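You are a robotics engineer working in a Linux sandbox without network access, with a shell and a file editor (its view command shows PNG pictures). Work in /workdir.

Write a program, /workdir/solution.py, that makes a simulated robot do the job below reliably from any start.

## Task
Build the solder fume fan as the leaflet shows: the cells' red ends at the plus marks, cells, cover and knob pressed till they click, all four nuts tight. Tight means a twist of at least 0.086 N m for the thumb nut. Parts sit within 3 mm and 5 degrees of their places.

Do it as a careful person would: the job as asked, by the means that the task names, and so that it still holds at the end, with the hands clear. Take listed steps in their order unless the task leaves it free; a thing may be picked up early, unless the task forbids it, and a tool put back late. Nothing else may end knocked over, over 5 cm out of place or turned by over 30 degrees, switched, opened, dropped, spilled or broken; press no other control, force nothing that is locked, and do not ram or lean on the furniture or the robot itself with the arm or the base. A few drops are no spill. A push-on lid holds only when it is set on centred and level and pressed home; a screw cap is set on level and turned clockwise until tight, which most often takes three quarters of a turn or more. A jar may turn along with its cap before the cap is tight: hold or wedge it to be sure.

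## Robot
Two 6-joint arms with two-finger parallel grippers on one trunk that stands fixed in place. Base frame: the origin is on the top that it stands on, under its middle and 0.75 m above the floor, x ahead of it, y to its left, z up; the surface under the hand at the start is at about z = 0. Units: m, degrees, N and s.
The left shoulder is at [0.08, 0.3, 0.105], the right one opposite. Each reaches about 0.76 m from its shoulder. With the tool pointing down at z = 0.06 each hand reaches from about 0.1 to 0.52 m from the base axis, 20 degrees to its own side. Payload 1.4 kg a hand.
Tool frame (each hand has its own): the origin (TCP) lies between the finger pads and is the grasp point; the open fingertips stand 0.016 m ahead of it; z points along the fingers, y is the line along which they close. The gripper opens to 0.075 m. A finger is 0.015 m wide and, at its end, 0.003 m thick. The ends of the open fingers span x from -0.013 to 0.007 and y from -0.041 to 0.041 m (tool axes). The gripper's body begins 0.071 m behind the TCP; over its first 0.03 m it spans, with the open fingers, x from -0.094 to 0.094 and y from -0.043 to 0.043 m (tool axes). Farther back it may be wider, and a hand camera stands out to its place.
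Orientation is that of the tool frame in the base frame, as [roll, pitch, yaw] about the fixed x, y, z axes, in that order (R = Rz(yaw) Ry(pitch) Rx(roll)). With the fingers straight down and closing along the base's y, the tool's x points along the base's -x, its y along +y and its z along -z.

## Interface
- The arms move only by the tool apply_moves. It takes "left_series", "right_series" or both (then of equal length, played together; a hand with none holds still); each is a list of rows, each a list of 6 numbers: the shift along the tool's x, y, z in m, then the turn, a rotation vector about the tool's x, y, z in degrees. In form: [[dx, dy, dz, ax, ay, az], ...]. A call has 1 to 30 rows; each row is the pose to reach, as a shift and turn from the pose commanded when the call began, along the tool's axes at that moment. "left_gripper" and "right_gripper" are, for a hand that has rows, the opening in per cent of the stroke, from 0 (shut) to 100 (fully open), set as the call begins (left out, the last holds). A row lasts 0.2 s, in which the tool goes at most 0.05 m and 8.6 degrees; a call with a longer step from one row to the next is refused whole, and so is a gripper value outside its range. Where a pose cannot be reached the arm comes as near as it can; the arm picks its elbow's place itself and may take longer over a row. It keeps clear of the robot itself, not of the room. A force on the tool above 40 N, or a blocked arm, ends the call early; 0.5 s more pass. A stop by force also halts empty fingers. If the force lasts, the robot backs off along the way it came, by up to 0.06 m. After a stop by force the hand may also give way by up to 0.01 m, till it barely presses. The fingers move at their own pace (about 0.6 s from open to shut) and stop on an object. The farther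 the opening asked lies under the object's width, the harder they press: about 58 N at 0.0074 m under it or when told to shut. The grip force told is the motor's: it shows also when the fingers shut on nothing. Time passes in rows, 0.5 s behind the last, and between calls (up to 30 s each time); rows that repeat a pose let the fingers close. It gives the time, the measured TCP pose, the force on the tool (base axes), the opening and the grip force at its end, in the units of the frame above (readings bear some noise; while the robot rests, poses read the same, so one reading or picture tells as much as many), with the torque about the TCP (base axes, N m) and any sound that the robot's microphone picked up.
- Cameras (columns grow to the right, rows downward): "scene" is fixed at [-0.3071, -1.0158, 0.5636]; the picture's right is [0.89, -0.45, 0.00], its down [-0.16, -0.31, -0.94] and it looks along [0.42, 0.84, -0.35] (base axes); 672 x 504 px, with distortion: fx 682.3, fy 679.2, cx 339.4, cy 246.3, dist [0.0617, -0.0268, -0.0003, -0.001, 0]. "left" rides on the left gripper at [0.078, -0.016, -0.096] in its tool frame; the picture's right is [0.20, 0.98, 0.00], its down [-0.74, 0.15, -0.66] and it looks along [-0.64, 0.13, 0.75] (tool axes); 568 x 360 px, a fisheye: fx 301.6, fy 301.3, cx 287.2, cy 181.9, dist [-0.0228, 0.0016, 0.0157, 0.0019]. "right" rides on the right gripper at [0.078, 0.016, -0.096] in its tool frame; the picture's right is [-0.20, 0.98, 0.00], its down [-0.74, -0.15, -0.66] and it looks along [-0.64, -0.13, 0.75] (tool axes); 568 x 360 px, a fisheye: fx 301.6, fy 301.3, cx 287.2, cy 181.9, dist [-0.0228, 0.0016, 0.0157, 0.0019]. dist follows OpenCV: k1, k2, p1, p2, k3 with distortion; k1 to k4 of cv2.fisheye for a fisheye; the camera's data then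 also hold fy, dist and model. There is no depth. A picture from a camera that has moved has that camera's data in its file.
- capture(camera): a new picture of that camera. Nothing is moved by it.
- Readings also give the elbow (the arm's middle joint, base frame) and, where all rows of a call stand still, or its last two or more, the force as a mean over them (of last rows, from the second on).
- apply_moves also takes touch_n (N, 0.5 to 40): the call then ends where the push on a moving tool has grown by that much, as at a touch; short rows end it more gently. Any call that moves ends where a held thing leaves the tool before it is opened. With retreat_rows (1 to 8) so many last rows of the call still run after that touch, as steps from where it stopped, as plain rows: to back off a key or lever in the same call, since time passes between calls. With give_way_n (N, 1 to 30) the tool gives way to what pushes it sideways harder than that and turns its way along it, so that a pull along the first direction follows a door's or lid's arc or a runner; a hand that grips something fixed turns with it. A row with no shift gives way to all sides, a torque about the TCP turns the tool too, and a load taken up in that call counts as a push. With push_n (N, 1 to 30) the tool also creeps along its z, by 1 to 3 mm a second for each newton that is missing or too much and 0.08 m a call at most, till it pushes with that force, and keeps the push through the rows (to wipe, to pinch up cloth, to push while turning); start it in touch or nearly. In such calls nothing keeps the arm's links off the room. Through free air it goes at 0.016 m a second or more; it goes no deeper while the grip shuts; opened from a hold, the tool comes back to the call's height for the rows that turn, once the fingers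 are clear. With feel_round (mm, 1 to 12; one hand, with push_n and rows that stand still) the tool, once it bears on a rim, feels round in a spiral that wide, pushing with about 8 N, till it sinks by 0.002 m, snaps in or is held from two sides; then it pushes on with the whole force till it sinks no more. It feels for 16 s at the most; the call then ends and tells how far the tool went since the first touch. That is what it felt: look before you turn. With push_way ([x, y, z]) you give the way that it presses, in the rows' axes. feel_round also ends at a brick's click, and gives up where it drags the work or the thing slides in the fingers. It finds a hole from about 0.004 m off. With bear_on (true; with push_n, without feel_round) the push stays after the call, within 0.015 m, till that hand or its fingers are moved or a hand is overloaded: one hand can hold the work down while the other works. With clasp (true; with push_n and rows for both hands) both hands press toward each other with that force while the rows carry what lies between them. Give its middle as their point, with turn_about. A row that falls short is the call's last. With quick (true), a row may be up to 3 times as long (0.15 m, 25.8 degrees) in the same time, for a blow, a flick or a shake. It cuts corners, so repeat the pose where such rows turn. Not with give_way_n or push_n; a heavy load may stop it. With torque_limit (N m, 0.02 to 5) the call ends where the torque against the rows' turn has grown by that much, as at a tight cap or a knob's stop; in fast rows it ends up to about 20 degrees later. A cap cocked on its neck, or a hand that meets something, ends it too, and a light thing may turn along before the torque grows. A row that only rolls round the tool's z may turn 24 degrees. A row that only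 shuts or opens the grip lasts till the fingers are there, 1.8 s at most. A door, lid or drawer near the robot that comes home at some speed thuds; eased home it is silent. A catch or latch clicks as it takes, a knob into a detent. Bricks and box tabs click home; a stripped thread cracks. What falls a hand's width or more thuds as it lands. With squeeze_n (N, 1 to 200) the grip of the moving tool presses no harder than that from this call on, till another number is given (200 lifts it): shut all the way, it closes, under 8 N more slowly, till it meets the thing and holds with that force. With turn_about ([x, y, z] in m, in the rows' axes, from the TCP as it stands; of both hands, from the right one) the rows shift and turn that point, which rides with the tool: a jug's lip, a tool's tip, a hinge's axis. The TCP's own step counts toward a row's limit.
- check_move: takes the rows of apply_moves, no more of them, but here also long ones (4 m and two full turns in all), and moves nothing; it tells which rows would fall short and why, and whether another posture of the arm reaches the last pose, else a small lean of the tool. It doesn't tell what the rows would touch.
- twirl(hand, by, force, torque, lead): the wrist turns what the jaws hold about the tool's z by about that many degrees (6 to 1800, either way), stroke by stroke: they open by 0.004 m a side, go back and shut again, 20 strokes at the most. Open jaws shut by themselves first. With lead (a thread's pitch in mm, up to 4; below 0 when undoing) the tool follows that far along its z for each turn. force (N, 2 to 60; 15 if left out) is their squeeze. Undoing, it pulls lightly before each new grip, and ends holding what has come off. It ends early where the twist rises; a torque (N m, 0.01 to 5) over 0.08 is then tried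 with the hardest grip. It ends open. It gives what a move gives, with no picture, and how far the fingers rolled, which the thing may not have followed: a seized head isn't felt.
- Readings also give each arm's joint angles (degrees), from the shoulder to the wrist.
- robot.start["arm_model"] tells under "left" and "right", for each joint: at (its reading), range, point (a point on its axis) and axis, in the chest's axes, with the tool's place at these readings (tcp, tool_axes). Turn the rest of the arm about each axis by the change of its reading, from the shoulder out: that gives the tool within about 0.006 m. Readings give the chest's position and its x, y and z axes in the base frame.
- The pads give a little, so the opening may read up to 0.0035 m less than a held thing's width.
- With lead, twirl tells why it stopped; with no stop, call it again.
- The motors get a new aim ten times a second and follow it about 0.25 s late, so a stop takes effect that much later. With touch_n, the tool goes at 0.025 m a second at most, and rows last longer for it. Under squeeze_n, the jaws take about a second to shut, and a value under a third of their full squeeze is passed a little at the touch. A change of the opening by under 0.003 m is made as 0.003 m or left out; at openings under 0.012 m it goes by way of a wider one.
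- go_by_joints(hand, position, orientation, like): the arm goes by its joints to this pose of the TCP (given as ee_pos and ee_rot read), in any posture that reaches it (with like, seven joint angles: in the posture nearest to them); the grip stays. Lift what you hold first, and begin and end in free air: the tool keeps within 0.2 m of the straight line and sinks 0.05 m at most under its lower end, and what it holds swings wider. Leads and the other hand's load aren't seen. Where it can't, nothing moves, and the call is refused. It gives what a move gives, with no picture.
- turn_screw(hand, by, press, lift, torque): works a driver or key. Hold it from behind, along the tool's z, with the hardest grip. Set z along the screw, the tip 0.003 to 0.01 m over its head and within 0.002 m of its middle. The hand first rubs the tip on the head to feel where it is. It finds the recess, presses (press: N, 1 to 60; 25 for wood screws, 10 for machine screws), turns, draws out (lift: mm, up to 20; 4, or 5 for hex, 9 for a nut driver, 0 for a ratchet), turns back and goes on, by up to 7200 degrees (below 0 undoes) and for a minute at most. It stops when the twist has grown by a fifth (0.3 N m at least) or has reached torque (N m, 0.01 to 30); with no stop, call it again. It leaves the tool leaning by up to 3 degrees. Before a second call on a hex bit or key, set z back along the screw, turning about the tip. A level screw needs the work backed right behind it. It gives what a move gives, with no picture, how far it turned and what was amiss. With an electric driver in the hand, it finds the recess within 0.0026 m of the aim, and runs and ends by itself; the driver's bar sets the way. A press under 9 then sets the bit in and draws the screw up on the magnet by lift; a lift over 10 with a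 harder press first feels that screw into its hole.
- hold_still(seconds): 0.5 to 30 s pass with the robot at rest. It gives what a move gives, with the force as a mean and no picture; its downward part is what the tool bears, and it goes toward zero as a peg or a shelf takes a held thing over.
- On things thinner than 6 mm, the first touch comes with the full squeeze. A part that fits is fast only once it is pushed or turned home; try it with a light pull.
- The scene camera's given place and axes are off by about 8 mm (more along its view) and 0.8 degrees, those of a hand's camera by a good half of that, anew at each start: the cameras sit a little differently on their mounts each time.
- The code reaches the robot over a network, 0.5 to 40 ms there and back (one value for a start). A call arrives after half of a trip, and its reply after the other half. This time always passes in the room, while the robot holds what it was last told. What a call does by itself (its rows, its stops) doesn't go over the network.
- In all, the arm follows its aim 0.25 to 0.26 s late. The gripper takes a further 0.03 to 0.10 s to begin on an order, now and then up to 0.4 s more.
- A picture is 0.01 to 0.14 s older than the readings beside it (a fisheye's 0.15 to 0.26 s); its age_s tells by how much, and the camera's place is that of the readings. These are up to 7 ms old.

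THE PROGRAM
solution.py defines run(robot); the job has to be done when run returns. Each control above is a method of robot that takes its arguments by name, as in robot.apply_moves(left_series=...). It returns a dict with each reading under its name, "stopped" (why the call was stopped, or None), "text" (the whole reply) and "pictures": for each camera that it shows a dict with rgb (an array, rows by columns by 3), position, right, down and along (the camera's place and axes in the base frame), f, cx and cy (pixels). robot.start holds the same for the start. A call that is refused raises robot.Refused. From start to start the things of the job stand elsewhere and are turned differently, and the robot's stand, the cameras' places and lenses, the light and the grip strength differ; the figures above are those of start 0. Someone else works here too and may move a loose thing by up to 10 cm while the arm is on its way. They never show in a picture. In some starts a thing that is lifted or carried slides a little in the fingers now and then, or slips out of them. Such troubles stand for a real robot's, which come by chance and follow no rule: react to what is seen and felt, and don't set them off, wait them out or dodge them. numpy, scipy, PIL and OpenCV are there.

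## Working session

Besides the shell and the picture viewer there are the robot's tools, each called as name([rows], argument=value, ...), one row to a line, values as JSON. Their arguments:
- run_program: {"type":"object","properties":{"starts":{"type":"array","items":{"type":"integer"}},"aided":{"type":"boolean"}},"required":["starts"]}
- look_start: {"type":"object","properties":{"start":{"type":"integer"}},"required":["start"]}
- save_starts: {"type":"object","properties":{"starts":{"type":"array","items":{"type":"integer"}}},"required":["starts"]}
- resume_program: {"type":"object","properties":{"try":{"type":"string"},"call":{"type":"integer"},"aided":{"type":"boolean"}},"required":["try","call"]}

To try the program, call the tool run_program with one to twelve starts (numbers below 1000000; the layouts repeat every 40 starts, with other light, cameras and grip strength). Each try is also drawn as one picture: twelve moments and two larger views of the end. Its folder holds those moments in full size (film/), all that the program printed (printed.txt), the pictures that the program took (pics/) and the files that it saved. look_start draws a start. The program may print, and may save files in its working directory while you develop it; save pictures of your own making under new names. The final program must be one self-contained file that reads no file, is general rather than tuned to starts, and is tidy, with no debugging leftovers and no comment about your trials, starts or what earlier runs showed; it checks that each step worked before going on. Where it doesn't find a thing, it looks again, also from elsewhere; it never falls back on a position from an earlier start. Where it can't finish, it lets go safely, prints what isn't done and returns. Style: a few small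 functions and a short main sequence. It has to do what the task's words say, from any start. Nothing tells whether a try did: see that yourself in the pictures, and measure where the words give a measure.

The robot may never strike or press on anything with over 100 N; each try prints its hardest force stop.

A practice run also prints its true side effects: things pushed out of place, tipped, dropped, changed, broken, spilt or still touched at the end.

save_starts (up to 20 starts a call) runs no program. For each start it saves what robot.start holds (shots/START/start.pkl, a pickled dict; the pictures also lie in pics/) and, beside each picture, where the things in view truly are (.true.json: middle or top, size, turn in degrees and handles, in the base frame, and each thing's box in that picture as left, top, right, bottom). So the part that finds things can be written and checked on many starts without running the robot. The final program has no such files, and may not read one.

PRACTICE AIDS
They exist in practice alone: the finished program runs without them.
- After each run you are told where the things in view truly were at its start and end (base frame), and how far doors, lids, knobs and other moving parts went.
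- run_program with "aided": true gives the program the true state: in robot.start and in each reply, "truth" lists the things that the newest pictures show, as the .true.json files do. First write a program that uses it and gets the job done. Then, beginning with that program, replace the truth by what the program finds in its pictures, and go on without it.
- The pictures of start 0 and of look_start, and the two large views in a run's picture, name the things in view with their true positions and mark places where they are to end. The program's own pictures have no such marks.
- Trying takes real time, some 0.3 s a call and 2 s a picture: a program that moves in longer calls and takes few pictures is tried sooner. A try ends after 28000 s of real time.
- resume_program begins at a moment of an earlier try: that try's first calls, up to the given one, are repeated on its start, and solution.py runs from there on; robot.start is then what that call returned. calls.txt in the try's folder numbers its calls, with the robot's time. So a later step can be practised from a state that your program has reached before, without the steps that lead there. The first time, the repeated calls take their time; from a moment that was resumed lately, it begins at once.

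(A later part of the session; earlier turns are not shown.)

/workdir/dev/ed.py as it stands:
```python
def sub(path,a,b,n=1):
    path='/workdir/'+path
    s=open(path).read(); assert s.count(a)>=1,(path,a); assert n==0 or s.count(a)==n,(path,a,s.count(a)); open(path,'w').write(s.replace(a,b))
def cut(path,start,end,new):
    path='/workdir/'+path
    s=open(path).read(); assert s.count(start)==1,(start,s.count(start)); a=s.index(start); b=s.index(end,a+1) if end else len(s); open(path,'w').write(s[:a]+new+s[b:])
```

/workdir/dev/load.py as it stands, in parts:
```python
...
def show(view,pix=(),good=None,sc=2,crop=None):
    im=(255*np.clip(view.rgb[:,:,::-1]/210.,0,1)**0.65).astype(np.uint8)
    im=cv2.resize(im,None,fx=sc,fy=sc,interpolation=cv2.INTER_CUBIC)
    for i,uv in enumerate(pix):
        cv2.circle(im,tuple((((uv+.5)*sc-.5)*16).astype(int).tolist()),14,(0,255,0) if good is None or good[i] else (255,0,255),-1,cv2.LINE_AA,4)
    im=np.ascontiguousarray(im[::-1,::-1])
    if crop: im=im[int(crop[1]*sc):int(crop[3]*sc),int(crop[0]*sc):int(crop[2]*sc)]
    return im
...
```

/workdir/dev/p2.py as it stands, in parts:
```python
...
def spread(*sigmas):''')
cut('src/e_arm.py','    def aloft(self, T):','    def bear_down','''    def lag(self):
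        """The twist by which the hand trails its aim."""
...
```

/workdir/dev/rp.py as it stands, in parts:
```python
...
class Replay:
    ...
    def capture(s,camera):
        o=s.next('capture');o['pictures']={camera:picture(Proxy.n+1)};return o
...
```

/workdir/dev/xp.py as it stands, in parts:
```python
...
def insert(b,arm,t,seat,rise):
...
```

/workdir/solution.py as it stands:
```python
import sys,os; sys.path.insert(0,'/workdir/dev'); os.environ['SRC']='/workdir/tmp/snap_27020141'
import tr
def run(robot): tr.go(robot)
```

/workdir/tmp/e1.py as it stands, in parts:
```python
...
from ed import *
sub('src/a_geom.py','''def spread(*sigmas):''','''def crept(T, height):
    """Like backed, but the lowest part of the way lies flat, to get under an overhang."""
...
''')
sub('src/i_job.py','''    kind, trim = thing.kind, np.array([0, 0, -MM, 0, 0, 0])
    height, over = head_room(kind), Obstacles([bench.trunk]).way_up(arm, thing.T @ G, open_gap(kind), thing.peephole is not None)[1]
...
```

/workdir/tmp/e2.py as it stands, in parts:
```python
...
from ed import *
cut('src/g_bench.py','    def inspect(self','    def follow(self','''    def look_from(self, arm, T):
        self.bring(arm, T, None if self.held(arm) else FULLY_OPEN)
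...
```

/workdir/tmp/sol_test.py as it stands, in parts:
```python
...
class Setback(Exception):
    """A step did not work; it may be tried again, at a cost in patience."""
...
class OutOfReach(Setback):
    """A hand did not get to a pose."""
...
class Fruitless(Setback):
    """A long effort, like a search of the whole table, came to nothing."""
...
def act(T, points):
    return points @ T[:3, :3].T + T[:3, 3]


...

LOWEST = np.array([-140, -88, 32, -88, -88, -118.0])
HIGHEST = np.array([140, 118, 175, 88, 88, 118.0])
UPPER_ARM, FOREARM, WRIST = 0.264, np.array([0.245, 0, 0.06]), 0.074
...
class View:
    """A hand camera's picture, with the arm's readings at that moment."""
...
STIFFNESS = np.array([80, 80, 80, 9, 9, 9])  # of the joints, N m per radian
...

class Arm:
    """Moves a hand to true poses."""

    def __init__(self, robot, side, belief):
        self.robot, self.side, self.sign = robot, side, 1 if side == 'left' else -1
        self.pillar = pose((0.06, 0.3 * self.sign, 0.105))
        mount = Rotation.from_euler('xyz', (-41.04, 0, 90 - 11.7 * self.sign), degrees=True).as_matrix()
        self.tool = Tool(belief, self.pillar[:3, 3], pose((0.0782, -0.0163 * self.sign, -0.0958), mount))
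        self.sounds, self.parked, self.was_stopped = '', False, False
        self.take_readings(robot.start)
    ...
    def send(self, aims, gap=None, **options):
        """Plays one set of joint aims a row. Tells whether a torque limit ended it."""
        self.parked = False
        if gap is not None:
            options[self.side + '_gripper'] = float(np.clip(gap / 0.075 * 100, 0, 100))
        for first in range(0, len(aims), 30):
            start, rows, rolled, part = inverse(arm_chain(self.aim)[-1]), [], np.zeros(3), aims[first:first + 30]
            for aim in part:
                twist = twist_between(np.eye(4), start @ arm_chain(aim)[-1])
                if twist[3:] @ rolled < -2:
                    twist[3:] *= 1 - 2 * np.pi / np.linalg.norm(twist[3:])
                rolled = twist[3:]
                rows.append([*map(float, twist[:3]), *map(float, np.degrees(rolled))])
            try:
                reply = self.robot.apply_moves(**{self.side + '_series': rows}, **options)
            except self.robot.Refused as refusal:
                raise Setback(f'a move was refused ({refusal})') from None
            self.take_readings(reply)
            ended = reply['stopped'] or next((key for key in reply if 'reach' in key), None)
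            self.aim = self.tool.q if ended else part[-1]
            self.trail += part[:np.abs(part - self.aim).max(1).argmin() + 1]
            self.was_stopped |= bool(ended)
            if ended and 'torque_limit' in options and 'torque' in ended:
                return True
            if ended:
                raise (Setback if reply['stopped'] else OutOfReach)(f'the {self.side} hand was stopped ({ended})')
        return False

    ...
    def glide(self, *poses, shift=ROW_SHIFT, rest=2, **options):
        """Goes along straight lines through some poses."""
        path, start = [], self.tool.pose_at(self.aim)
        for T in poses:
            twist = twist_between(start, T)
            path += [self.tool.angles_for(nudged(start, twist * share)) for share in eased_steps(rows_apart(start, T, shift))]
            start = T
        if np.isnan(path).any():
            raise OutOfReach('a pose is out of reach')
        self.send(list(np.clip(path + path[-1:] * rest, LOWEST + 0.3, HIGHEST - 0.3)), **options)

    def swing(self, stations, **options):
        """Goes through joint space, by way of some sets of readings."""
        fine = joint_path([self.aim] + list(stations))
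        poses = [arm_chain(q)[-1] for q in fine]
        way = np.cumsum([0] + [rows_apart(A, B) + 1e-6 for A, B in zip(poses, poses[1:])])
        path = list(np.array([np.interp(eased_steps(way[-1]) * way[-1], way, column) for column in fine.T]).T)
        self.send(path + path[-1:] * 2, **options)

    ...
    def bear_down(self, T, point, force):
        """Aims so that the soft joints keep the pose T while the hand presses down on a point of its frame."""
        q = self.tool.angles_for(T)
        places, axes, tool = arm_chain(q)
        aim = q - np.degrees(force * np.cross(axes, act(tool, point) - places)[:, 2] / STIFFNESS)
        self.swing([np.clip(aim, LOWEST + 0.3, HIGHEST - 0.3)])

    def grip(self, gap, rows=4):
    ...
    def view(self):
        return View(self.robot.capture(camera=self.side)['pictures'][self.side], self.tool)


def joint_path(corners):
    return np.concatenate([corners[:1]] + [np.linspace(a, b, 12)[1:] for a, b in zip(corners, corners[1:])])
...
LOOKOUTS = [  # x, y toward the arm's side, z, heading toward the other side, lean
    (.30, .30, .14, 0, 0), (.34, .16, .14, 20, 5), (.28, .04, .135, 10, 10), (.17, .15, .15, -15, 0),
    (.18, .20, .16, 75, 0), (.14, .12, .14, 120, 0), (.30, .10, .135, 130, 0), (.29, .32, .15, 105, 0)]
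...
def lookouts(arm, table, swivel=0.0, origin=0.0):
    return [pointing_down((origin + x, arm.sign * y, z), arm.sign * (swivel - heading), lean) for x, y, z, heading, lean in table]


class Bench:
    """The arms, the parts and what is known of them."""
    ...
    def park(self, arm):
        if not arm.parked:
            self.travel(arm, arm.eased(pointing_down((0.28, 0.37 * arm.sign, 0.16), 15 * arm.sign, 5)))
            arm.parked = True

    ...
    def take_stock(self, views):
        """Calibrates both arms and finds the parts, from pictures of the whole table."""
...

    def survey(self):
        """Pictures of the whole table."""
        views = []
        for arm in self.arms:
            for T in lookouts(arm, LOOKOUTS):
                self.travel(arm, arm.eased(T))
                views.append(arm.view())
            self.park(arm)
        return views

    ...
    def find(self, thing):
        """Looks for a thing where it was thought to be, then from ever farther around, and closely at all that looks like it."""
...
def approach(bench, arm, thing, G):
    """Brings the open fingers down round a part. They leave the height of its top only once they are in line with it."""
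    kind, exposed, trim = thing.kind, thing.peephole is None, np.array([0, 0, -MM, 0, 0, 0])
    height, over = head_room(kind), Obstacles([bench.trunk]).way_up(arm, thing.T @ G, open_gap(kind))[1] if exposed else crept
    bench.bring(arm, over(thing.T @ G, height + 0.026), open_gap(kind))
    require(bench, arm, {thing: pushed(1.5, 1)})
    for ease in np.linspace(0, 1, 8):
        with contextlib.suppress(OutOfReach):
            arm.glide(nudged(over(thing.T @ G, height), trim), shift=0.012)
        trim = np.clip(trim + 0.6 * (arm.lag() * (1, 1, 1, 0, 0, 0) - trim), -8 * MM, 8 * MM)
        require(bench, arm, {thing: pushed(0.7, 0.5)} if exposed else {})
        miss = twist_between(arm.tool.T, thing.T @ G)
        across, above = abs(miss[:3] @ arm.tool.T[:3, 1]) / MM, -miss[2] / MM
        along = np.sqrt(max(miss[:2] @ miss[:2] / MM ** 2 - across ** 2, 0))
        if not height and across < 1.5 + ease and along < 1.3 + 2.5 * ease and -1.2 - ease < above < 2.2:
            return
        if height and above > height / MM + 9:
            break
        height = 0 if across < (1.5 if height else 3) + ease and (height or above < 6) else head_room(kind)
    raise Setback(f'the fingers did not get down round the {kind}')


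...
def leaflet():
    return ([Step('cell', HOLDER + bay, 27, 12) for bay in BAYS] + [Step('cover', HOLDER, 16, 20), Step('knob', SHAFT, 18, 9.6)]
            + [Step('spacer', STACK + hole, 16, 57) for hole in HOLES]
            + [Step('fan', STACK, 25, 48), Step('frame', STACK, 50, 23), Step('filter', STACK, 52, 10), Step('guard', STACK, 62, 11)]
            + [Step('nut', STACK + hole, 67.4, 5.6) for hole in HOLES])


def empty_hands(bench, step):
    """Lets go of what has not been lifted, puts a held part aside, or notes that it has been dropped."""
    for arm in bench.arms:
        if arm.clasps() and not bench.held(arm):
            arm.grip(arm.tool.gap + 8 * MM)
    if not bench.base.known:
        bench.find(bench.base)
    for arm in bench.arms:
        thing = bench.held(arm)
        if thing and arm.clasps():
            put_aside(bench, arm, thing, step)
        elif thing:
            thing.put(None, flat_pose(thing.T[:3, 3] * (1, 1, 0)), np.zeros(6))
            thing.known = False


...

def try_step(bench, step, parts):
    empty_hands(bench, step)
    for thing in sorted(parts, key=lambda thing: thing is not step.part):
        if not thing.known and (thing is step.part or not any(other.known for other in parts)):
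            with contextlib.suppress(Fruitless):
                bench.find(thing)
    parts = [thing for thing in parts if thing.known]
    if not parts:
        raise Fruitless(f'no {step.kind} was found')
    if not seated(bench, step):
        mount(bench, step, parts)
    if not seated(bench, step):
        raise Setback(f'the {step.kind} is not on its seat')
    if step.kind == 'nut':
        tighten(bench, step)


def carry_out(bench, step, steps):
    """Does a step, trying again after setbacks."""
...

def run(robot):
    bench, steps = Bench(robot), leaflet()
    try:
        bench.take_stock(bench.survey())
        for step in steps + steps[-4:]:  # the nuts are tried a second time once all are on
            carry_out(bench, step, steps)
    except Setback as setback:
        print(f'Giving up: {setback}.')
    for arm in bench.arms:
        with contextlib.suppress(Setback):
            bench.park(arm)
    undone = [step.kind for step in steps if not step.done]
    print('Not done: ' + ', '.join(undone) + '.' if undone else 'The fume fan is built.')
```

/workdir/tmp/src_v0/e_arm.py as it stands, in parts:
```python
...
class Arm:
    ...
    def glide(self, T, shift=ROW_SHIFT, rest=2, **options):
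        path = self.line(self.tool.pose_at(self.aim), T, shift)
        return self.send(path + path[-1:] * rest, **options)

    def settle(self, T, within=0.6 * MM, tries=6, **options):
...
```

```bash
cd /workdir; cp -r src tmp/src_v038; cat src/*.py > tmp/solution_v038.py; python - <<'E'
import sys;sys.path.insert(0,'dev')
from ed import *
sub('src/a_geom.py','np.array([-140, -88,','np.array([-126, -88,')
sub('src/a_geom.py','np.array([140, 118,','np.array([126, 118,')
sub('src/e_arm.py','''class Arm:
''','''def within_stops(aims):
    if np.isnan(aims).any():
        raise OutOfReach('a pose is out of reach')
    return list(np.clip(aims, LOWEST + 0.3, HIGHEST - 0.3))


def joint_path(corners):
    return np.concatenate([corners[:1]] + [np.linspace(a, b, 12)[1:] for a, b in zip(corners, corners[1:])])


class Arm:
''')
cut('src/e_arm.py','''        return View(self.robot.capture(camera=self.side)['pictures'][self.side], self.tool)''',None,'''        return View(self.robot.capture(camera=self.side)['pictures'][self.side], self.tool)


''')
sub('src/e_arm.py','''        self.parked = False
        if gap''','''        self.parked, aims = False, within_stops(aims)
        if gap''')
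sub('src/e_arm.py','''        if np.isnan(path).any():
            raise OutOfReach('a pose is out of reach')
        self.send(list(np.clip(path + path[-1:] * rest, LOWEST + 0.3, HIGHEST - 0.3)), **options)
''','''        self.send(path + path[-1:] * rest, **options)
''')
sub('src/e_arm.py','joint_path([self.aim] + list(stations))','joint_path([self.aim] + within_stops(stations))')
sub('src/e_arm.py','''        aim = q - np.degrees(force * np.cross(axes, act(tool, point) - places)[:, 2] / STIFFNESS)
        self.swing([np.clip(aim, LOWEST + 0.3, HIGHEST - 0.3)])
''','''        self.swing([q - np.degrees(force * np.cross(axes, act(tool, point) - places)[:, 2] / STIFFNESS)])
''')
sub('src/i_job.py','if not height and across < 1.5 + ease and','if not height and across < 1.5 + 1.8 * ease and')
sub('src/g_bench.py','''    def survey(self):''','''    def survey(self, swivel):''')
sub('src/g_bench.py','for T in lookouts(arm, LOOKOUTS):','for T in lookouts(arm, LOOKOUTS, swivel):')
sub('src/i_job.py','''    if not bench.base.known:
        bench.find(bench.base)
''','''    if not bench.base.known:
        with contextlib.suppress(Fruitless):
            bench.find(bench.base)
''')
sub('src/i_job.py','''def try_step(bench, step, parts):
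    empty_hands(bench, step)
''','''def try_step(bench, step, parts):
    empty_hands(bench, step)
    if not bench.base.known:
        raise Fruitless('the base was not found')
''')
cut('src/i_job.py','def run(robot):',None,'''def park_arms(bench):
    for arm in bench.arms:
        with contextlib.suppress(Setback):
            bench.park(arm)


def look_round(bench):
    """Surveys the table, and again from other angles if the base does not show."""
    for swivel in (0, 15, -15):
        try:
            return bench.take_stock(bench.survey(swivel))
        except Setback as setback:
            print(f'Setback: {setback}.')
            park_arms(bench)
    raise Setback('the table could not be surveyed')


def run(robot):
    bench, steps = Bench(robot), leaflet()
    try:
        look_round(bench)
        for step in steps + steps[-4:]:  # the nuts are tried a second time once all are on
            carry_out(bench, step, steps)
    except Setback as setback:
        print(f'Giving up: {setback}.')
    park_arms(bench)
    undone = [step.kind for step in steps if not step.done]
    print('Not done: ' + ', '.join(undone) + '.' if undone else 'The fume fan is built.')
''')
E
bash dev/build.sh tmp/sol_test.py; awk 'length>130{print FILENAME":"FNR": "length}' src/*.py; grep -n "survey\|pillar_room" dev/t_dry.py dev/tr.py dev/t_stock2.py; sed -n 40,70p dev/t_dry.py
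```

```text
1758 tmp/sol_test.py
src/b_shapes.py:111: 137
src/b_shapes.py:146: 142
src/g_bench.py:97: 135
src/g_bench.py:183: 142
src/g_bench.py:226: 132
src/g_bench.py:259: 136
src/h_plan.py:30: 136
src/i_job.py:331: 133
dev/t_stock2.py:3:    st=pickle.load(open('/workdir/runs/%s/start.pkl'%run,'rb'));R=type('R',(),dict(start=st));b=Bench(R);views,tr=survey_of(run,b);t0=time.process_time()
    for k,t in enumerate(b.things):
        if not t.known: t.put(None,flat_pose((*next(Planner(b,t).spots(t))[:2],LEVELS.get(t.kind,(0,))[-1]*MM)),np.zeros(6))
    b.far=max(act(T,so.points)[:,0].max() for t in b.known() for so,T in t.pieces())
    def sight(arm,d): r.pics+=1;return []
    b.sight=sight;steps=leaflet();log=[]
    load.print=lambda m:log.append(m+'@'+','.join(x.name for x in traceback.extract_tb(sys.exception().__traceback__)[2:]))
    cg=load.choose_grip
    def choose(bench,parts,step):
        thing,arm,G,ideal=o=cg(bench,parts,step);c=Planner(bench,thing).cost(arm,thing.T@G,open_gap(thing.kind),head_room(thing.kind))
        out.append('%s%s%d %.0f/%.0f'%(step.kind[:2],arm.side[0].upper(),round((180-tilt_of(G))/10*-np.sign(G[2,0])),c,ideal)) if c>2.5 or ideal>2.5 or tilt_of(G)<165 else 0;return o
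    load.choose_grip=choose
    ff=load.Fitting.finish
    def fin(self):
        if self.thing.kind=='nut': self.move(3.4*MM);self.height=lambda:3.4*MM
        ff(self)
    load.Fitting.finish=fin
    try:
        for st in steps+steps[-4:]:
            r.kind=st.kind;r.step=st;r.strokes=[];carry_out(b,st,steps)
            if len(r.strokes)>1: out.append('[%d]'%r.strokes[0])
    except Setback as e: log.append('GIVE UP '+str(e))
    load.choose_grip=cg;load.Fitting.finish=ff
    return '%2d t%d n%d p%d cpu%d room%.0f '%(s,r.t,r.n,r.pics,time.process_time()-t0,r.minroom*1e3)+' '.join(out)+' '+' '.join(dict.fromkeys(log))
if __name__=='__main__':
    import multiprocessing as mp
    cv2.setNumThreads(1)
    with mp.Pool(2) as p:
        for r in p.imap(one,[int(a) for a in sys.argv[1:]] or range(40)): print(r,flush=True)
```

```bash
cd /workdir; wc -l src/*; awk 'length>130 {print FILENAME": "FNR": "length}' src/*.py; cat dev/build.sh; diff -r tmp/src_v038 src | head -200
```

```text
  157 src/a_geom.py
  154 src/b_shapes.py
  130 src/c_view.py
  217 src/d_belief.py
  146 src/e_arm.py
   88 src/f_find.py
  289 src/g_bench.py
  154 src/h_plan.py
  423 src/i_job.py
 1758 total
src/b_shapes.py: 111: 137
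src/b_shapes.py: 146: 142
src/g_bench.py: 97: 135
src/g_bench.py: 183: 142
src/g_bench.py: 226: 132
src/g_bench.py: 259: 136
src/h_plan.py: 30: 136
src/i_job.py: 331: 133
#!/bin/bash
# concatenates src into the self-contained solution.py
cd /workdir; cat src/*.py > ${1:-solution.py}; python -m pyflakes ${1:-solution.py} 2>/dev/null; python -c "import ast;ast.parse(open('${1:-solution.py}').read())"; wc -l ${1:-solution.py}
diff -r tmp/src_v038/a_geom.py src/a_geom.py
112,113c112,113
< LOWEST = np.array([-140, -88, 32, -88, -88, -118.0])
< HIGHEST = np.array([140, 118, 175, 88, 88, 118.0])
---
> LOWEST = np.array([-126, -88, 32, -88, -88, -118.0])
> HIGHEST = np.array([126, 118, 175, 88, 88, 118.0])
diff -r tmp/src_v038/e_arm.py src/e_arm.py
24a25,34
> def within_stops(aims):
>     if np.isnan(aims).any():
>         raise OutOfReach('a pose is out of reach')
>     return list(np.clip(aims, LOWEST + 0.3, HIGHEST - 0.3))
> 
> 
> def joint_path(corners):
>     return np.concatenate([corners[:1]] + [np.linspace(a, b, 12)[1:] for a, b in zip(corners, corners[1:])])
> 
> 
45c55
<         self.parked = False
---
>         self.parked, aims = False, within_stops(aims)
87,89c97
<         if np.isnan(path).any():
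<             raise OutOfReach('a pose is out of reach')
<         self.send(list(np.clip(path + path[-1:] * rest, LOWEST + 0.3, HIGHEST - 0.3)), **options)
---
>         self.send(path + path[-1:] * rest, **options)
93c101
<         fine = joint_path([self.aim] + list(stations))
---
>         fine = joint_path([self.aim] + within_stops(stations))
123,124c131
<         aim = q - np.degrees(force * np.cross(axes, act(tool, point) - places)[:, 2] / STIFFNESS)
<         self.swing([np.clip(aim, LOWEST + 0.3, HIGHEST - 0.3)])
---
>         self.swing([q - np.degrees(force * np.cross(axes, act(tool, point) - places)[:, 2] / STIFFNESS)])
138,141d144
< 
< 
< def joint_path(corners):
<     return np.concatenate([corners[:1]] + [np.linspace(a, b, 12)[1:] for a, b in zip(corners, corners[1:])])
diff -r tmp/src_v038/g_bench.py src/g_bench.py
230c230
<     def survey(self):
---
>     def survey(self, swivel):
234c234
<             for T in lookouts(arm, LOOKOUTS):
---
>             for T in lookouts(arm, LOOKOUTS, swivel):
diff -r tmp/src_v038/i_job.py src/i_job.py
76c76
<         if not height and across < 1.5 + ease and along < 1.3 + 2.5 * ease and -1.2 - ease < above < 2.2:
---
>         if not height and across < 1.5 + 1.8 * ease and along < 1.3 + 2.5 * ease and -1.2 - ease < above < 2.2:
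341c341,342
<         bench.find(bench.base)
---
>         with contextlib.suppress(Fruitless):
>             bench.find(bench.base)
361a363,364
>     if not bench.base.known:
>         raise Fruitless('the base was not found')
392a396,412
> def park_arms(bench):
>     for arm in bench.arms:
>         with contextlib.suppress(Setback):
>             bench.park(arm)
> 
> 
> def look_round(bench):
>     """Surveys the table, and again from other angles if the base does not show."""
>     for swivel in (0, 15, -15):
>         try:
>             return bench.take_stock(bench.survey(swivel))
>         except Setback as setback:
>             print(f'Setback: {setback}.')
>             park_arms(bench)
>     raise Setback('the table could not be surveyed')
> 
> 
396c416
<         bench.take_stock(bench.survey())
---
>         look_round(bench)
401,403c421
<     for arm in bench.arms:
<         with contextlib.suppress(Setback):
<             bench.park(arm)
---
>     park_arms(bench)
```

```bash
cd /workdir; cat src/a_geom.py src/b_shapes.py src/c_view.py
```

```text
"""Builds the solder fume fan with two soft arms and their hand cameras.

The readings of the arms are degrees off, so each picture is matched with shape
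models of the fingers and the parts. One Kalman filter keeps the errors of both
arms and the places of all parts, and every move is made in true coordinates.
Lengths are in metres and angles in degrees; the shape models are in millimetres.
"""
import contextlib
import copy
import functools
import itertools

import cv2
import numpy as np
from scipy.linalg import block_diag
from scipy.spatial import ConvexHull
from scipy.spatial.transform import Rotation

MM = 1e-3
UP = np.array([0.0, 0.0, 1.0])


class Setback(Exception):
    """A step did not work; it may be tried again, at a cost in patience."""
    cost = 1


class OutOfReach(Setback):
    """A hand did not get to a pose."""
    cost = 0.5


class Fruitless(Setback):
    """A long effort, like a search of the whole table, came to nothing."""
    cost = 4


# ---------------------------------------------------------------- poses

def turn(axis, degrees):
    """Rotation about the x, y or z axis (0, 1, 2)."""
    c, s = np.cos(np.radians(degrees)), np.sin(np.radians(degrees))
    i, j = (axis + 1) % 3, (axis + 2) % 3
    R = np.eye(3)
    R[i, i], R[i, j], R[j, i], R[j, j] = c, -s, s, c
    return R


def pose(place=(0, 0, 0), R=np.eye(3)):
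    T = np.eye(4)
    T[:3, :3], T[:3, 3] = R, place
    return T


def flat_pose(place, yaw=0.0):
    return pose(place, turn(2, yaw))


def yaw_of(T):
    return np.degrees(np.arctan2(T[1, 0], T[0, 0]))


def tilt_of(T):
    return np.degrees(np.arccos(np.clip(T[2, 2], -1, 1)))


def inverse(T):
    return pose(-T[:3, 3] @ T[:3, :3], T[:3, :3].T)


def act(T, points):
    return points @ T[:3, :3].T + T[:3, 3]


def nudged(T, twist):
    """T shifted by twist[:3] and turned about its own origin by twist[3:] (radians)."""
    return pose(T[:3, 3] + twist[:3], cv2.Rodrigues(np.array(twist[3:], float))[0] @ T[:3, :3])


def twist_between(A, B):
    """The twist that nudges A to B."""
    return np.r_[B[:3, 3] - A[:3, 3], Rotation.from_matrix(B[:3, :3] @ A[:3, :3].T).as_rotvec()]


def raised(T, height):
    return pose(T[:3, 3] + height * UP, T[:3, :3])


def backed(T, height):
    """A tool pose drawn back along the fingers till it is so much higher."""
    return pose(T[:3, 3] + height / T[2, 2] * T[:3, 2], T[:3, :3])


def crept(T, height):
    """Like backed, but the lowest part of the way lies flat, to get under an overhang."""
    return pose(2 * min(height, 0.011) * np.cross(UP, T[:3, 1])) @ backed(T, height)


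def spread(*sigmas):
    """Variances of a twist from its deviations: three in mm, three in degrees."""
    return np.r_[np.array(sigmas[:3]) * MM, np.radians(sigmas[3:])] ** 2


def pointing_down(place, heading, lean=0.0):
    """Tool pose whose camera looks toward the heading; the fingers lean that way too."""
    return pose(place, turn(2, heading) @ turn(1, 180 - lean))


# ---------------------------------------------------------------- arm geometry
# Both arms use the same six angles here: pan, shoulder, elbow, wrist, side tilt, roll.

LOWEST = np.array([-126, -88, 32, -88, -88, -118.0])
HIGHEST = np.array([126, 118, 175, 88, 88, 118.0])
UPPER_ARM, FOREARM, WRIST = 0.264, np.array([0.245, 0, 0.06]), 0.074
WRIST_TO_TCP = np.array([0.044, 0, 0.1663])
FLIP = np.diag([-1.0, 1.0, -1.0])


def arm_chain(q):
    """Places and axes of the joints, and the tool pose, from the top of the arm's pillar."""
    R = turn(2, q[0])
    places, axes = [np.zeros(3), R[:, 0] * 0.02], [UP, R[:, 1]]
    for angle, link in ((q[1], UPPER_ARM * UP), (q[2] - 90, FOREARM), (q[3] - 90, -WRIST * UP)):
        R = R @ turn(1, angle)
        places.append(places[-1] + R @ link)
        axes.append(R[:, 1])
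    axes[-1] = R[:, 0]
    R = R @ turn(0, q[4]) @ turn(2, q[5]) @ FLIP
    return np.array(places + places[-1:]), np.array(axes + [-R[:, 2]]), pose(places[-1] + R @ WRIST_TO_TCP, R)


def arm_angles(T):
    """Joint angles for a tool pose, seen from the top of the pillar; nan if it is too far."""
    w = T[:3, 3] - T[:3, :3] @ WRIST_TO_TCP
    pan = np.degrees(np.arctan2(w[1], w[0]))
    M = turn(2, -pan) @ T[:3, :3]
    lean = np.arctan2(M[0, 2], -M[2, 2])
    r, h = np.hypot(w[0], w[1]) - 0.02 - WRIST * np.sin(lean), w[2] + WRIST * np.cos(lean)
    a, b, d = UPPER_ARM, np.linalg.norm(FOREARM), np.hypot(r, h)
    if not abs(a - b) < d < a + b:
        return np.full(6, np.nan)
    shoulder = np.degrees(np.arctan2(r, h) - np.arccos((a * a + d * d - b * b) / (2 * a * d)))
    elbow = 180 + np.degrees(np.arctan2(FOREARM[2], FOREARM[0]) - np.arccos((a * a + b * b - d * d) / (2 * a * b)))
    M = turn(1, np.degrees(lean)) @ M
    side = np.degrees(np.arcsin(np.clip(M[1, 2], -1, 1)))
    return np.array([pan, shoulder, elbow, 180 - np.degrees(lean) - shoulder - elbow, side,
                     yaw_of(turn(0, -side) @ M @ FLIP)])


def gravity_torques(q):
    places, axes, tool = arm_chain(q)
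    centres = np.r_[(places[1:4] + places[2:5]) / 2, [places[4], places[4] + 0.07 * tool[:3, 2]]]
    weights = 9.81 * np.array([1.2, 0.9, 0.45, 0.4, 0.7])
    levers = np.array([weights[j - 1:] @ (centres[j - 1:] - places[j]) for j in range(1, 5)])
    return levers[:, 0] * axes[1:5, 1] - levers[:, 1] * axes[1:5, 0]


# ---------------------------------------------------------------- shapes

COLOURS = {  # logarithms, against the table top: brightness, red over green, yellow over blue
    'table': (0, 0, 0), 'slab': (-.55, -.06, -.15), 'slot': (-1.1, -.03, -.1), 'steel': (-.55, 0, 0),
    'black': (-1.35, 0, 0), 'finger': (-1.5, 0, 0), 'white': (.17, 0, 0), 'hole': (-2, np.nan, np.nan),
    'red': (-.68, .85, .5), 'green': (-.55, -.62, .08), 'teal': (-.6, -.74, -.41), 'blue': (-.68, -.42, -.74),
    'orange': (-.48, .64, .92), 'foam': (-1.35, 0, 0), 'brass': (-.45, .22, .85), 'glint': (.3, .02, .2),
    'yellow': (-.22, .19, 1.15)}
BOLD, PLAIN, FINE, VAGUE = 99, 5, 2, 0  # from how many mm away a piece's edges are sought


class Solid:
    """A convex piece of a model: its planes, and sample points along its edges."""

    def __init__(self, corners, colour, reach=BOLD):
        corners = np.asarray(corners, float)
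        hull = ConvexHull(corners)
        planes, face = np.unique(hull.equations.round(5) + 0.0, axis=0, return_inverse=True)
        self.colour, self.reach = colour, reach
        self.normals, self.offsets = planes[:, :3], -planes[:, 3] * MM
        self.centre = (corners.min(0) + corners.max(0)) / 2 * MM
        self.radius = np.linalg.norm(corners * MM - self.centre, axis=1).max()
        self.painted = np.ptp(corners, axis=0).min() < 0.5
        samples = []
        for i, k in itertools.product(range(len(hull.simplices)), range(3)):
            f, g = face[i], face[hull.neighbors[i, k]]
            a, b = corners[np.delete(hull.simplices[i], k)] * MM
            length = np.linalg.norm(b - a)
            if f < g and length > 0.3 * MM:
                n = int(np.ceil(length / (3 * MM)))
                samples += [[*(a + (b - a) * (u + 0.5) / n), *((b - a) / n), f, g] for u in range(n)]
        samples = np.array(samples)
        self.points, self.steps, self.faces = samples[:, :3], samples[:, 3:6], samples[:, 6:].astype(int)
        self.crease = (self.normals[self.faces].prod(1).sum(1) < 0.55) & (not self.painted and colour != 'foam')

    def outline(self, eye):
        """Which samples lie on edges that show from there."""
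        facing = (self.normals @ eye > self.offsets)[self.faces]
        return (facing[:, 0] != facing[:, 1]) | (facing.all(1) & self.crease)

    def hit(self, eye, rays):
        """Distance along each ray (inf for a miss) and the face that it meets."""
        slope = rays @ self.normals.T + 1e-12
        t = (self.offsets - self.normals @ eye) / slope
        entry = np.where(slope < 0, t, -1.0)
        near = entry.max(1)
        return np.where((near > 0) & (near <= np.where(slope > 0, t, 9).min(1)), near, np.inf), entry.argmax(1)

    def distance(self, points):
        return (points @ self.normals.T - self.offsets).max(1)


def block(width, depth, low, high, colour, at=(0, 0), corner=0.0, reach=BOLD):
    arc = np.radians(np.arange(0, 91, 22.5))
    ring = [(at[0] + sx * (width / 2 - corner + corner * np.cos(a)), at[1] + sy * (depth / 2 - corner + corner * np.sin(a)))
            for sx in (-1, 1) for sy in (-1, 1) for a in arc]
    return Solid([(*p, z) for p in set(ring) for z in (low, high)], colour, reach)


def lathe(profile, colour, at=(0, 0), lying=False, reach=BOLD):
    """A round piece from (diameter, height) pairs; a lying one has its axis along x."""
    n = 24 if profile[0][0] > 5 else 12
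    angles = np.arange(n) * 2 * np.pi / n
    scale = 0.5 * (1 + 3.3 / n ** 2)
    corners = np.array([(at[0] + d * scale * np.cos(a), at[1] + d * scale * np.sin(a), z) for d, z in profile for a in angles])
    return Solid(corners[:, [2, 0, 1]] if lying else corners, colour, reach)


def spot(diameter, height, colour, at=(0, 0), reach=FINE):
    return lathe([(diameter, height), (diameter, height + 0.02)], colour, at, reach=reach)


def patch(width, depth, height, colour, at=(0, 0), corner=0.0, reach=BOLD):
    return block(width, depth, height, height + 0.02, colour, at, corner, reach)


SLAB_TOP, FLOOR_TOP, ROD_TOP, SHAFT_TOP = 16.0, 18.0, 73.0, 27.6
STACK, HOLDER, SHAFT = np.array([42.0, 8.0]), np.array([-40.2, 8.0]), np.array([4.0, -34.0])
HOLES = np.array([(25, 25), (-25, 25), (-25, -25), (25, -25)], float)
BAYS = np.array([(0, 15.2), (0, -15.2)])
PILLARS = np.array([(60, 300), (60, -300)])
KEEP_OUT = [block(72, 200, 0, 54, 'black', at) for at in PILLARS]  # over each plate; a hand cannot go in there


def base_solids():
    solids = [block(162, 92, 0, SLAB_TOP - 0.3, 'slab', corner=7),
              block(70.7, 53, SLAB_TOP, FLOOR_TOP, 'black', HOLDER, reach=VAGUE),
              lathe([(9.6, SLAB_TOP), (9.6, 18)], 'steel', SHAFT, reach=VAGUE),
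              lathe([(5, 18), (5, SHAFT_TOP)], 'steel', SHAFT, reach=VAGUE)]
    solids += [patch(37.8, 3, SLAB_TOP, 'slot', STACK + (0, 6 * k), 1.4, FINE) for k in range(-3, 4)]
    solids += [lathe([(3.6, SLAB_TOP), (3.6, ROD_TOP - 1.2), (2, ROD_TOP)], 'steel', STACK + h) for h in HOLES]
    solids += [block(1.2, 53, FLOOR_TOP, 31.4, 'black', HOLDER + (x, 0)) for x in (-34.6, 34.6)]
    for bay in HOLDER + BAYS:
        solids += [patch(12.9, 12.9, FLOOR_TOP + 0.05, 'red', bay + (24.1, 0)),
                   patch(8, 3.7, FLOOR_TOP + 0.05, 'white', bay + (-24, 3.2))]
        solids += [block(7, 1.2, FLOOR_TOP, 29, 'black', bay + (x, y), reach=VAGUE) for x in (-23, 23) for y in (-10, 10)]
    return solids


def trunk_solids():
    """The robot's own foot and pole, and the pillars of its arms on their plates."""
    ring = [(18 * np.cos(a), 18 * np.sin(a), 0) for a in np.arange(12) * np.pi / 6]
    return [lathe([(100, 0), (100, 45)], 'steel'), lathe([(80, 45), (70, 75), (50, 105)], 'black', reach=VAGUE),
            Solid(np.r_[np.add(ring, (5, 0, 100)), np.add(ring, (-75, 0, 320))], 'black', VAGUE),
            *(lathe([(66, 0), (66, 170)], 'black', at, reach=VAGUE) for at in PILLARS),
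            *(block(70, 200, 0, 2, 'black', at, reach=VAGUE) for at in PILLARS)]


def case_solids():
    """The arcade stick case that shares the table. Its top looks like the table, so it is told by its holes."""
    holes = [(24, (44, y)) for y in (37, 73)] + [(30, (x - row, y)) for x, y in ((0, 0), (6, 36), (6, 73), (-6, 109)) for row in (0, 38)]
    return [block(160, 240, 0, 50, 'steel', (-15, 92), 10, VAGUE), lathe([(9, 50), (9, 84)], 'steel', (-19, 168), reach=VAGUE),
            *(spot(diameter, 50.05, 'hole', at, VAGUE) for diameter, at in holes)]


def corner_holes(height):
    return [spot(4.2, height + 0.05, 'hole', h, PLAIN) for h in HOLES]


SOLIDS = {
    'base': base_solids(),
    'trunk': trunk_solids(),
    'case': case_solids(),
    'cell': [lathe([(18, -32.5), (18, 20.5)], 'green', lying=True), lathe([(18, 20.5), (18, 32.5)], 'red', lying=True)],
    'cover': [block(76, 58, 0, 24, 'teal', corner=3)],
    'knob': [lathe([(16.5, 0), (16.5, 15)], 'yellow')],
    'spacer': [lathe([(12.8, 0.4), (12.8, 8.6)], 'blue'), spot(4.2, 9, 'hole')],
    'fan': [block(60, 60, 0, 25, 'black', corner=3), spot(19.3, 25.05, 'white', reach=BOLD)] + corner_holes(25),
    'frame': [block(60, 9.75, 0, 12, 'orange', (0, y), 3) for y in (-25.1, 25.1)] + corner_holes(12)
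    + [block(9.75, 54, 0, 12, 'orange', (x, 0)) for x in (-25.1, 25.1)] + [block(41, 41, 0, 2, 'black', reach=VAGUE)],
    'filter': [block(39, 39, 0.4, 9, 'foam', corner=1.5)],
    'guard': [block(60, 60, 0, 5, 'white', corner=3)] + corner_holes(5)
    + [spot(d, 5.05 + k * 0.03, ('slot', 'white')[k % 2]) for k, d in enumerate((45, 40.4, 35.6, 31, 26.2, 21.6, 16.8, 12.2))]
    + [patch(46, 2.4, 5.35, 'white', reach=VAGUE), patch(2.4, 46, 5.35, 'white', reach=VAGUE)],
    'nut': [lathe([(16.9, 3.2), (16.9, 11.6)], 'brass'), lathe([(12.5, 0), (12.5, 3.2)], 'brass', reach=VAGUE),
            spot(3.8, 12, 'hole')]}


FINGER_TIP = 16.0
FINGER_RINGS = [  # corners of a finger's cross sections, from its tip up
    [(6.5, -0.35, 14.7), (6.5, 2.9, 14.7), (-6, 0, 14.9), (-6, 3.2, 14.9)],
    [(6.4, 0.86, -9.8), (5.9, 7.42, -9.8), (-26.7, 0.45, -9.6), (-26.7, 6, -9.6)],
    [(6.3, 2.34, -39.7), (6.3, 19.23, -39.7), (-55.4, 2.87, -39.4), (-55.4, 16, -39.4)],
    [(8, 2.4, -51), (8, 26, -51), (-95, 3, -51), (-95, 26, -51)],
    [(8, 2.4, -72), (8, 28, -72), (-95, 3, -72), (-95, 28, -72)]]
FINGERS = {side: [Solid(np.array(FINGER_RINGS[k] + FINGER_RINGS[k + 1]) * (1, side, 1), 'finger', BOLD if k < 2 else VAGUE) for k in range(4)]
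           for side in (1, -1)}
PALM = block(102, 90, -110, -60, 'finger', (-43, 0), reach=VAGUE)


def hand_pieces(T, gap):
    return [(solid, T @ pose((0, side * gap / 2, 0))) for side in FINGERS for solid in FINGERS[side]] + [(PALM, T)]


# ---------------------------------------------------------------- pictures

CONTRAST = np.array([[.33, .34, .33], [1, -1, 0], [.5, .5, -1]])
GAMMA = 1.6


class View:
    """A hand camera's picture, with the arm's readings at that moment."""

    def __init__(self, picture, tool):
        self.tool, self.readings, self.gap = tool, (tool.q, tool.play, tool.gap), tool.gap
        self.rgb = cv2.GaussianBlur(picture['rgb'].astype(np.float32), (0, 0), 0.5)
        self.focus = np.array([picture['f'], picture['fy']])
        self.middle = np.array([picture['cx'], picture['cy']])
        self.bend = np.r_[np.array(picture['dist'][:4], float)[::-1], 1]
        self.size = np.array(self.rgb.shape[1::-1])
        self.T = tool.camera.T

    def colours(self):
        """Each pixel's colour against the table's, and whether the hand leaves it free."""
        coarse = np.stack(np.meshgrid(np.arange(2, self.size[0], 4), np.arange(2, self.size[1], 4)), -1)
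        rays = self.rays(coarse.reshape(-1, 2))
        free = np.isinf(cast(hand_pieces(self.T @ inverse(self.tool.camera.local), self.gap), self.T[:3, 3], rays)[0])
        near = self.rgb[2::4, 2::4].reshape(-1, 3)[free & (rays[:, 2] < -0.5)]
        low, high = np.percentile(near.sum(1), (50, 85))
        white = np.median(near[(near.sum(1) >= low) & (near.sum(1) <= high)], axis=0)
        free = cv2.resize(cv2.erode(free.reshape(coarse.shape[:2]).astype(np.float32), np.ones((3, 3))), tuple(self.size))
        return np.dstack([np.log((self.rgb + 4) / (white + 4)) @ CONTRAST.T, free]).astype(np.float32)

    def pixels(self, points):
        p = (points - self.T[:3, 3]) @ self.T[:3, :3]
        r = np.hypot(p[..., 0], p[..., 1]) + 1e-12
        angle = np.arctan2(r, p[..., 2])
        return p[..., :2] * (angle * np.polyval(self.bend, angle ** 2) / r)[..., None] * self.focus + self.middle

    def rays(self, pixels):
        m = (pixels - self.middle) / self.focus
        r = angle = np.hypot(m[..., 0], m[..., 1]) + 1e-12
        for _ in range(4):
            angle = r / np.polyval(self.bend, angle ** 2)
        return np.concatenate([m * (np.sin(angle) / r)[..., None], np.cos(angle)[..., None]], -1) @ self.T[:3, :3].T

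    def shades_at(self, points):
        """Colours at a grid of points in the room, and how well each is seen."""
        seen = cv2.remap(self.colours, self.pixels(points).astype(np.float32), None, cv2.INTER_LINEAR)
        return seen[..., :3], seen[..., 3] * np.minimum((0.25 / np.linalg.norm(points - self.T[:3, 3], axis=-1)) ** 4, 1.5)

    def inside(self, pixels, border=5):
        return ((pixels > border) & (pixels < self.size - 1 - border)).all(-1)


def cast(pieces, eye, rays):
    """For each ray the distance to the nearest (solid, pose) piece, its number and its shading."""
    depth, which, shade = np.full(len(rays), np.inf), np.full(len(rays), -1), np.ones(len(rays))
    for k, (solid, T) in enumerate(pieces):
        to_centre = act(T, solid.centre) - eye
        far = np.linalg.norm(to_centre)
        near = np.flatnonzero(rays @ to_centre > (np.sqrt(far ** 2 - solid.radius ** 2) if far > solid.radius else -far))
        if len(near):
            t, face = solid.hit((eye - T[:3, 3]) @ T[:3, :3], rays[near] @ T[:3, :3])
            first = t < depth[near]
            near = near[first]
            depth[near], which[near] = t[first], k
            shade[near] = 0.55 + 0.45 * np.clip(solid.normals[face[first]] @ T[2, :3], 0, 1)
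    return depth, which, shade


class Edges:
    """The edges of some pieces as they should show in a view, and where they are found."""

    def __init__(self, view, pieces, wanted):
        eye = view.T[:3, 3]
        rows = [np.zeros((0, 7))]
        for k in np.flatnonzero(wanted):
            solid, T = pieces[k]
            shown = solid.outline((eye - T[:3, 3]) @ T[:3, :3])
            rows.append(np.c_[act(T, solid.points[shown]), solid.steps[shown] @ T[:3, :3].T, np.full(shown.sum(), k)])
        rows = np.concatenate(rows)
        rows = rows[view.inside(view.pixels(rows[:, :3]))]
        self.points, self.piece = rows[:, :3], rows[:, 6].astype(int)
        self.limit = np.array([solid.reach for solid, _ in pieces])[self.piece] * MM
        self.limit = np.maximum(self.limit * view.focus[0] / np.linalg.norm(self.points - eye, axis=1), 2.6)
        self.pixels = view.pixels(self.points)
        along = view.pixels(self.points + rows[:, 3:6]) - self.pixels
        length = np.linalg.norm(along, axis=1) + 1e-9
        self.share = np.minimum(length / 3, 1)
        self.normal = along[:, ::-1] * [-1, 1] / length[:, None]
        rays = np.concatenate([view.rays(self.pixels + side * self.normal) for side in (0, -1, 1)])
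        depth, which, shade = (a.reshape(3, -1) for a in cast(pieces, eye, rays))
        colours = np.array([COLOURS[solid.colour] for solid, _ in pieces] + [COLOURS['table']])[which]
        colours[..., 0] += np.log(shade)
        shiny = np.array([solid.colour == 'brass' for solid, _ in pieces] + [False])[which] & (shade > 0.97)
        colours = np.stack([colours, np.where(shiny[..., None], COLOURS['glint'], colours)], 2)
        self.step = np.nan_to_num(colours[2] - colours[1])
        self.keep((depth[0] > np.linalg.norm(self.points - eye, axis=1) - 0.6 * MM)
                  & (np.linalg.norm(self.step[:, 0], axis=1) > 0.2) & (self.share > 0.1))

    def keep(self, chosen):
        for name, value in vars(self).items():
            setattr(self, name, value[chosen])

    def search(self, view, reach):
        """Looks up to reach pixels across each edge for the expected step in colour."""
        k = np.arange(-reach.max() - 2, reach.max() + 2.1, 0.5)
        grid = (self.pixels[:, None, None] + k[:, None, None] * self.normal[:, None, None]
                + np.array([-1.2, 0, 1.2])[:, None] * (self.normal[:, ::-1] * [1, -1])[:, None, None])
        grid = grid.astype(np.float32).reshape(len(grid), -1, 2)
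        profile = cv2.remap(view.rgb, grid, None, cv2.INTER_LINEAR, borderMode=cv2.BORDER_REPLICATE)
        profile, k = profile.reshape(len(grid), -1, 3, 3).mean(2), k[2:-2]
        steps = np.log((profile[:, 4:] + 6) / (profile[:, :-4] + 6)) @ CONTRAST.T
        size = np.linalg.norm(self.step, axis=2, keepdims=True) + 1e-9
        score = self.step / size @ steps.swapaxes(1, 2)
        off_colour = np.sqrt(np.maximum((steps ** 2).sum(2)[:, None] - score ** 2, 0))
        score = np.minimum(score - 0.3 * off_colour, 0.6 * size + 0.2 * score).max(1)
        best = np.arange(len(grid)), (score * np.exp(-0.5 * (k / reach[:, None]) ** 2) * (abs(k) <= reach[:, None])).argmax(1)
        slope = profile[:, 4:] ** GAMMA - profile[:, :-4] ** GAMMA
        slope = np.maximum((slope * slope[best][:, None]).sum(2), 0)
        slope = (slope / (slope[best][:, None] + 1e-9)) ** 2
        self.offset = k[best[1]]
        for _ in range(3):
            weight = slope * np.exp(-0.5 * ((k - self.offset[:, None]) / 1.2) ** 2) + 1e-9
            self.offset = (weight @ k) / weight.sum(1)
        self.strength = np.clip((score[best] - 0.05) / 0.15, 0, 1)

    def gradient(self, view):
        """Pixels that each edge moves along its normal, per metre along each axis."""
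        return np.stack([((view.pixels(self.points + 1e-5 * e) - self.pixels) * self.normal).sum(1) for e in np.eye(3)], 1) / 1e-5
```

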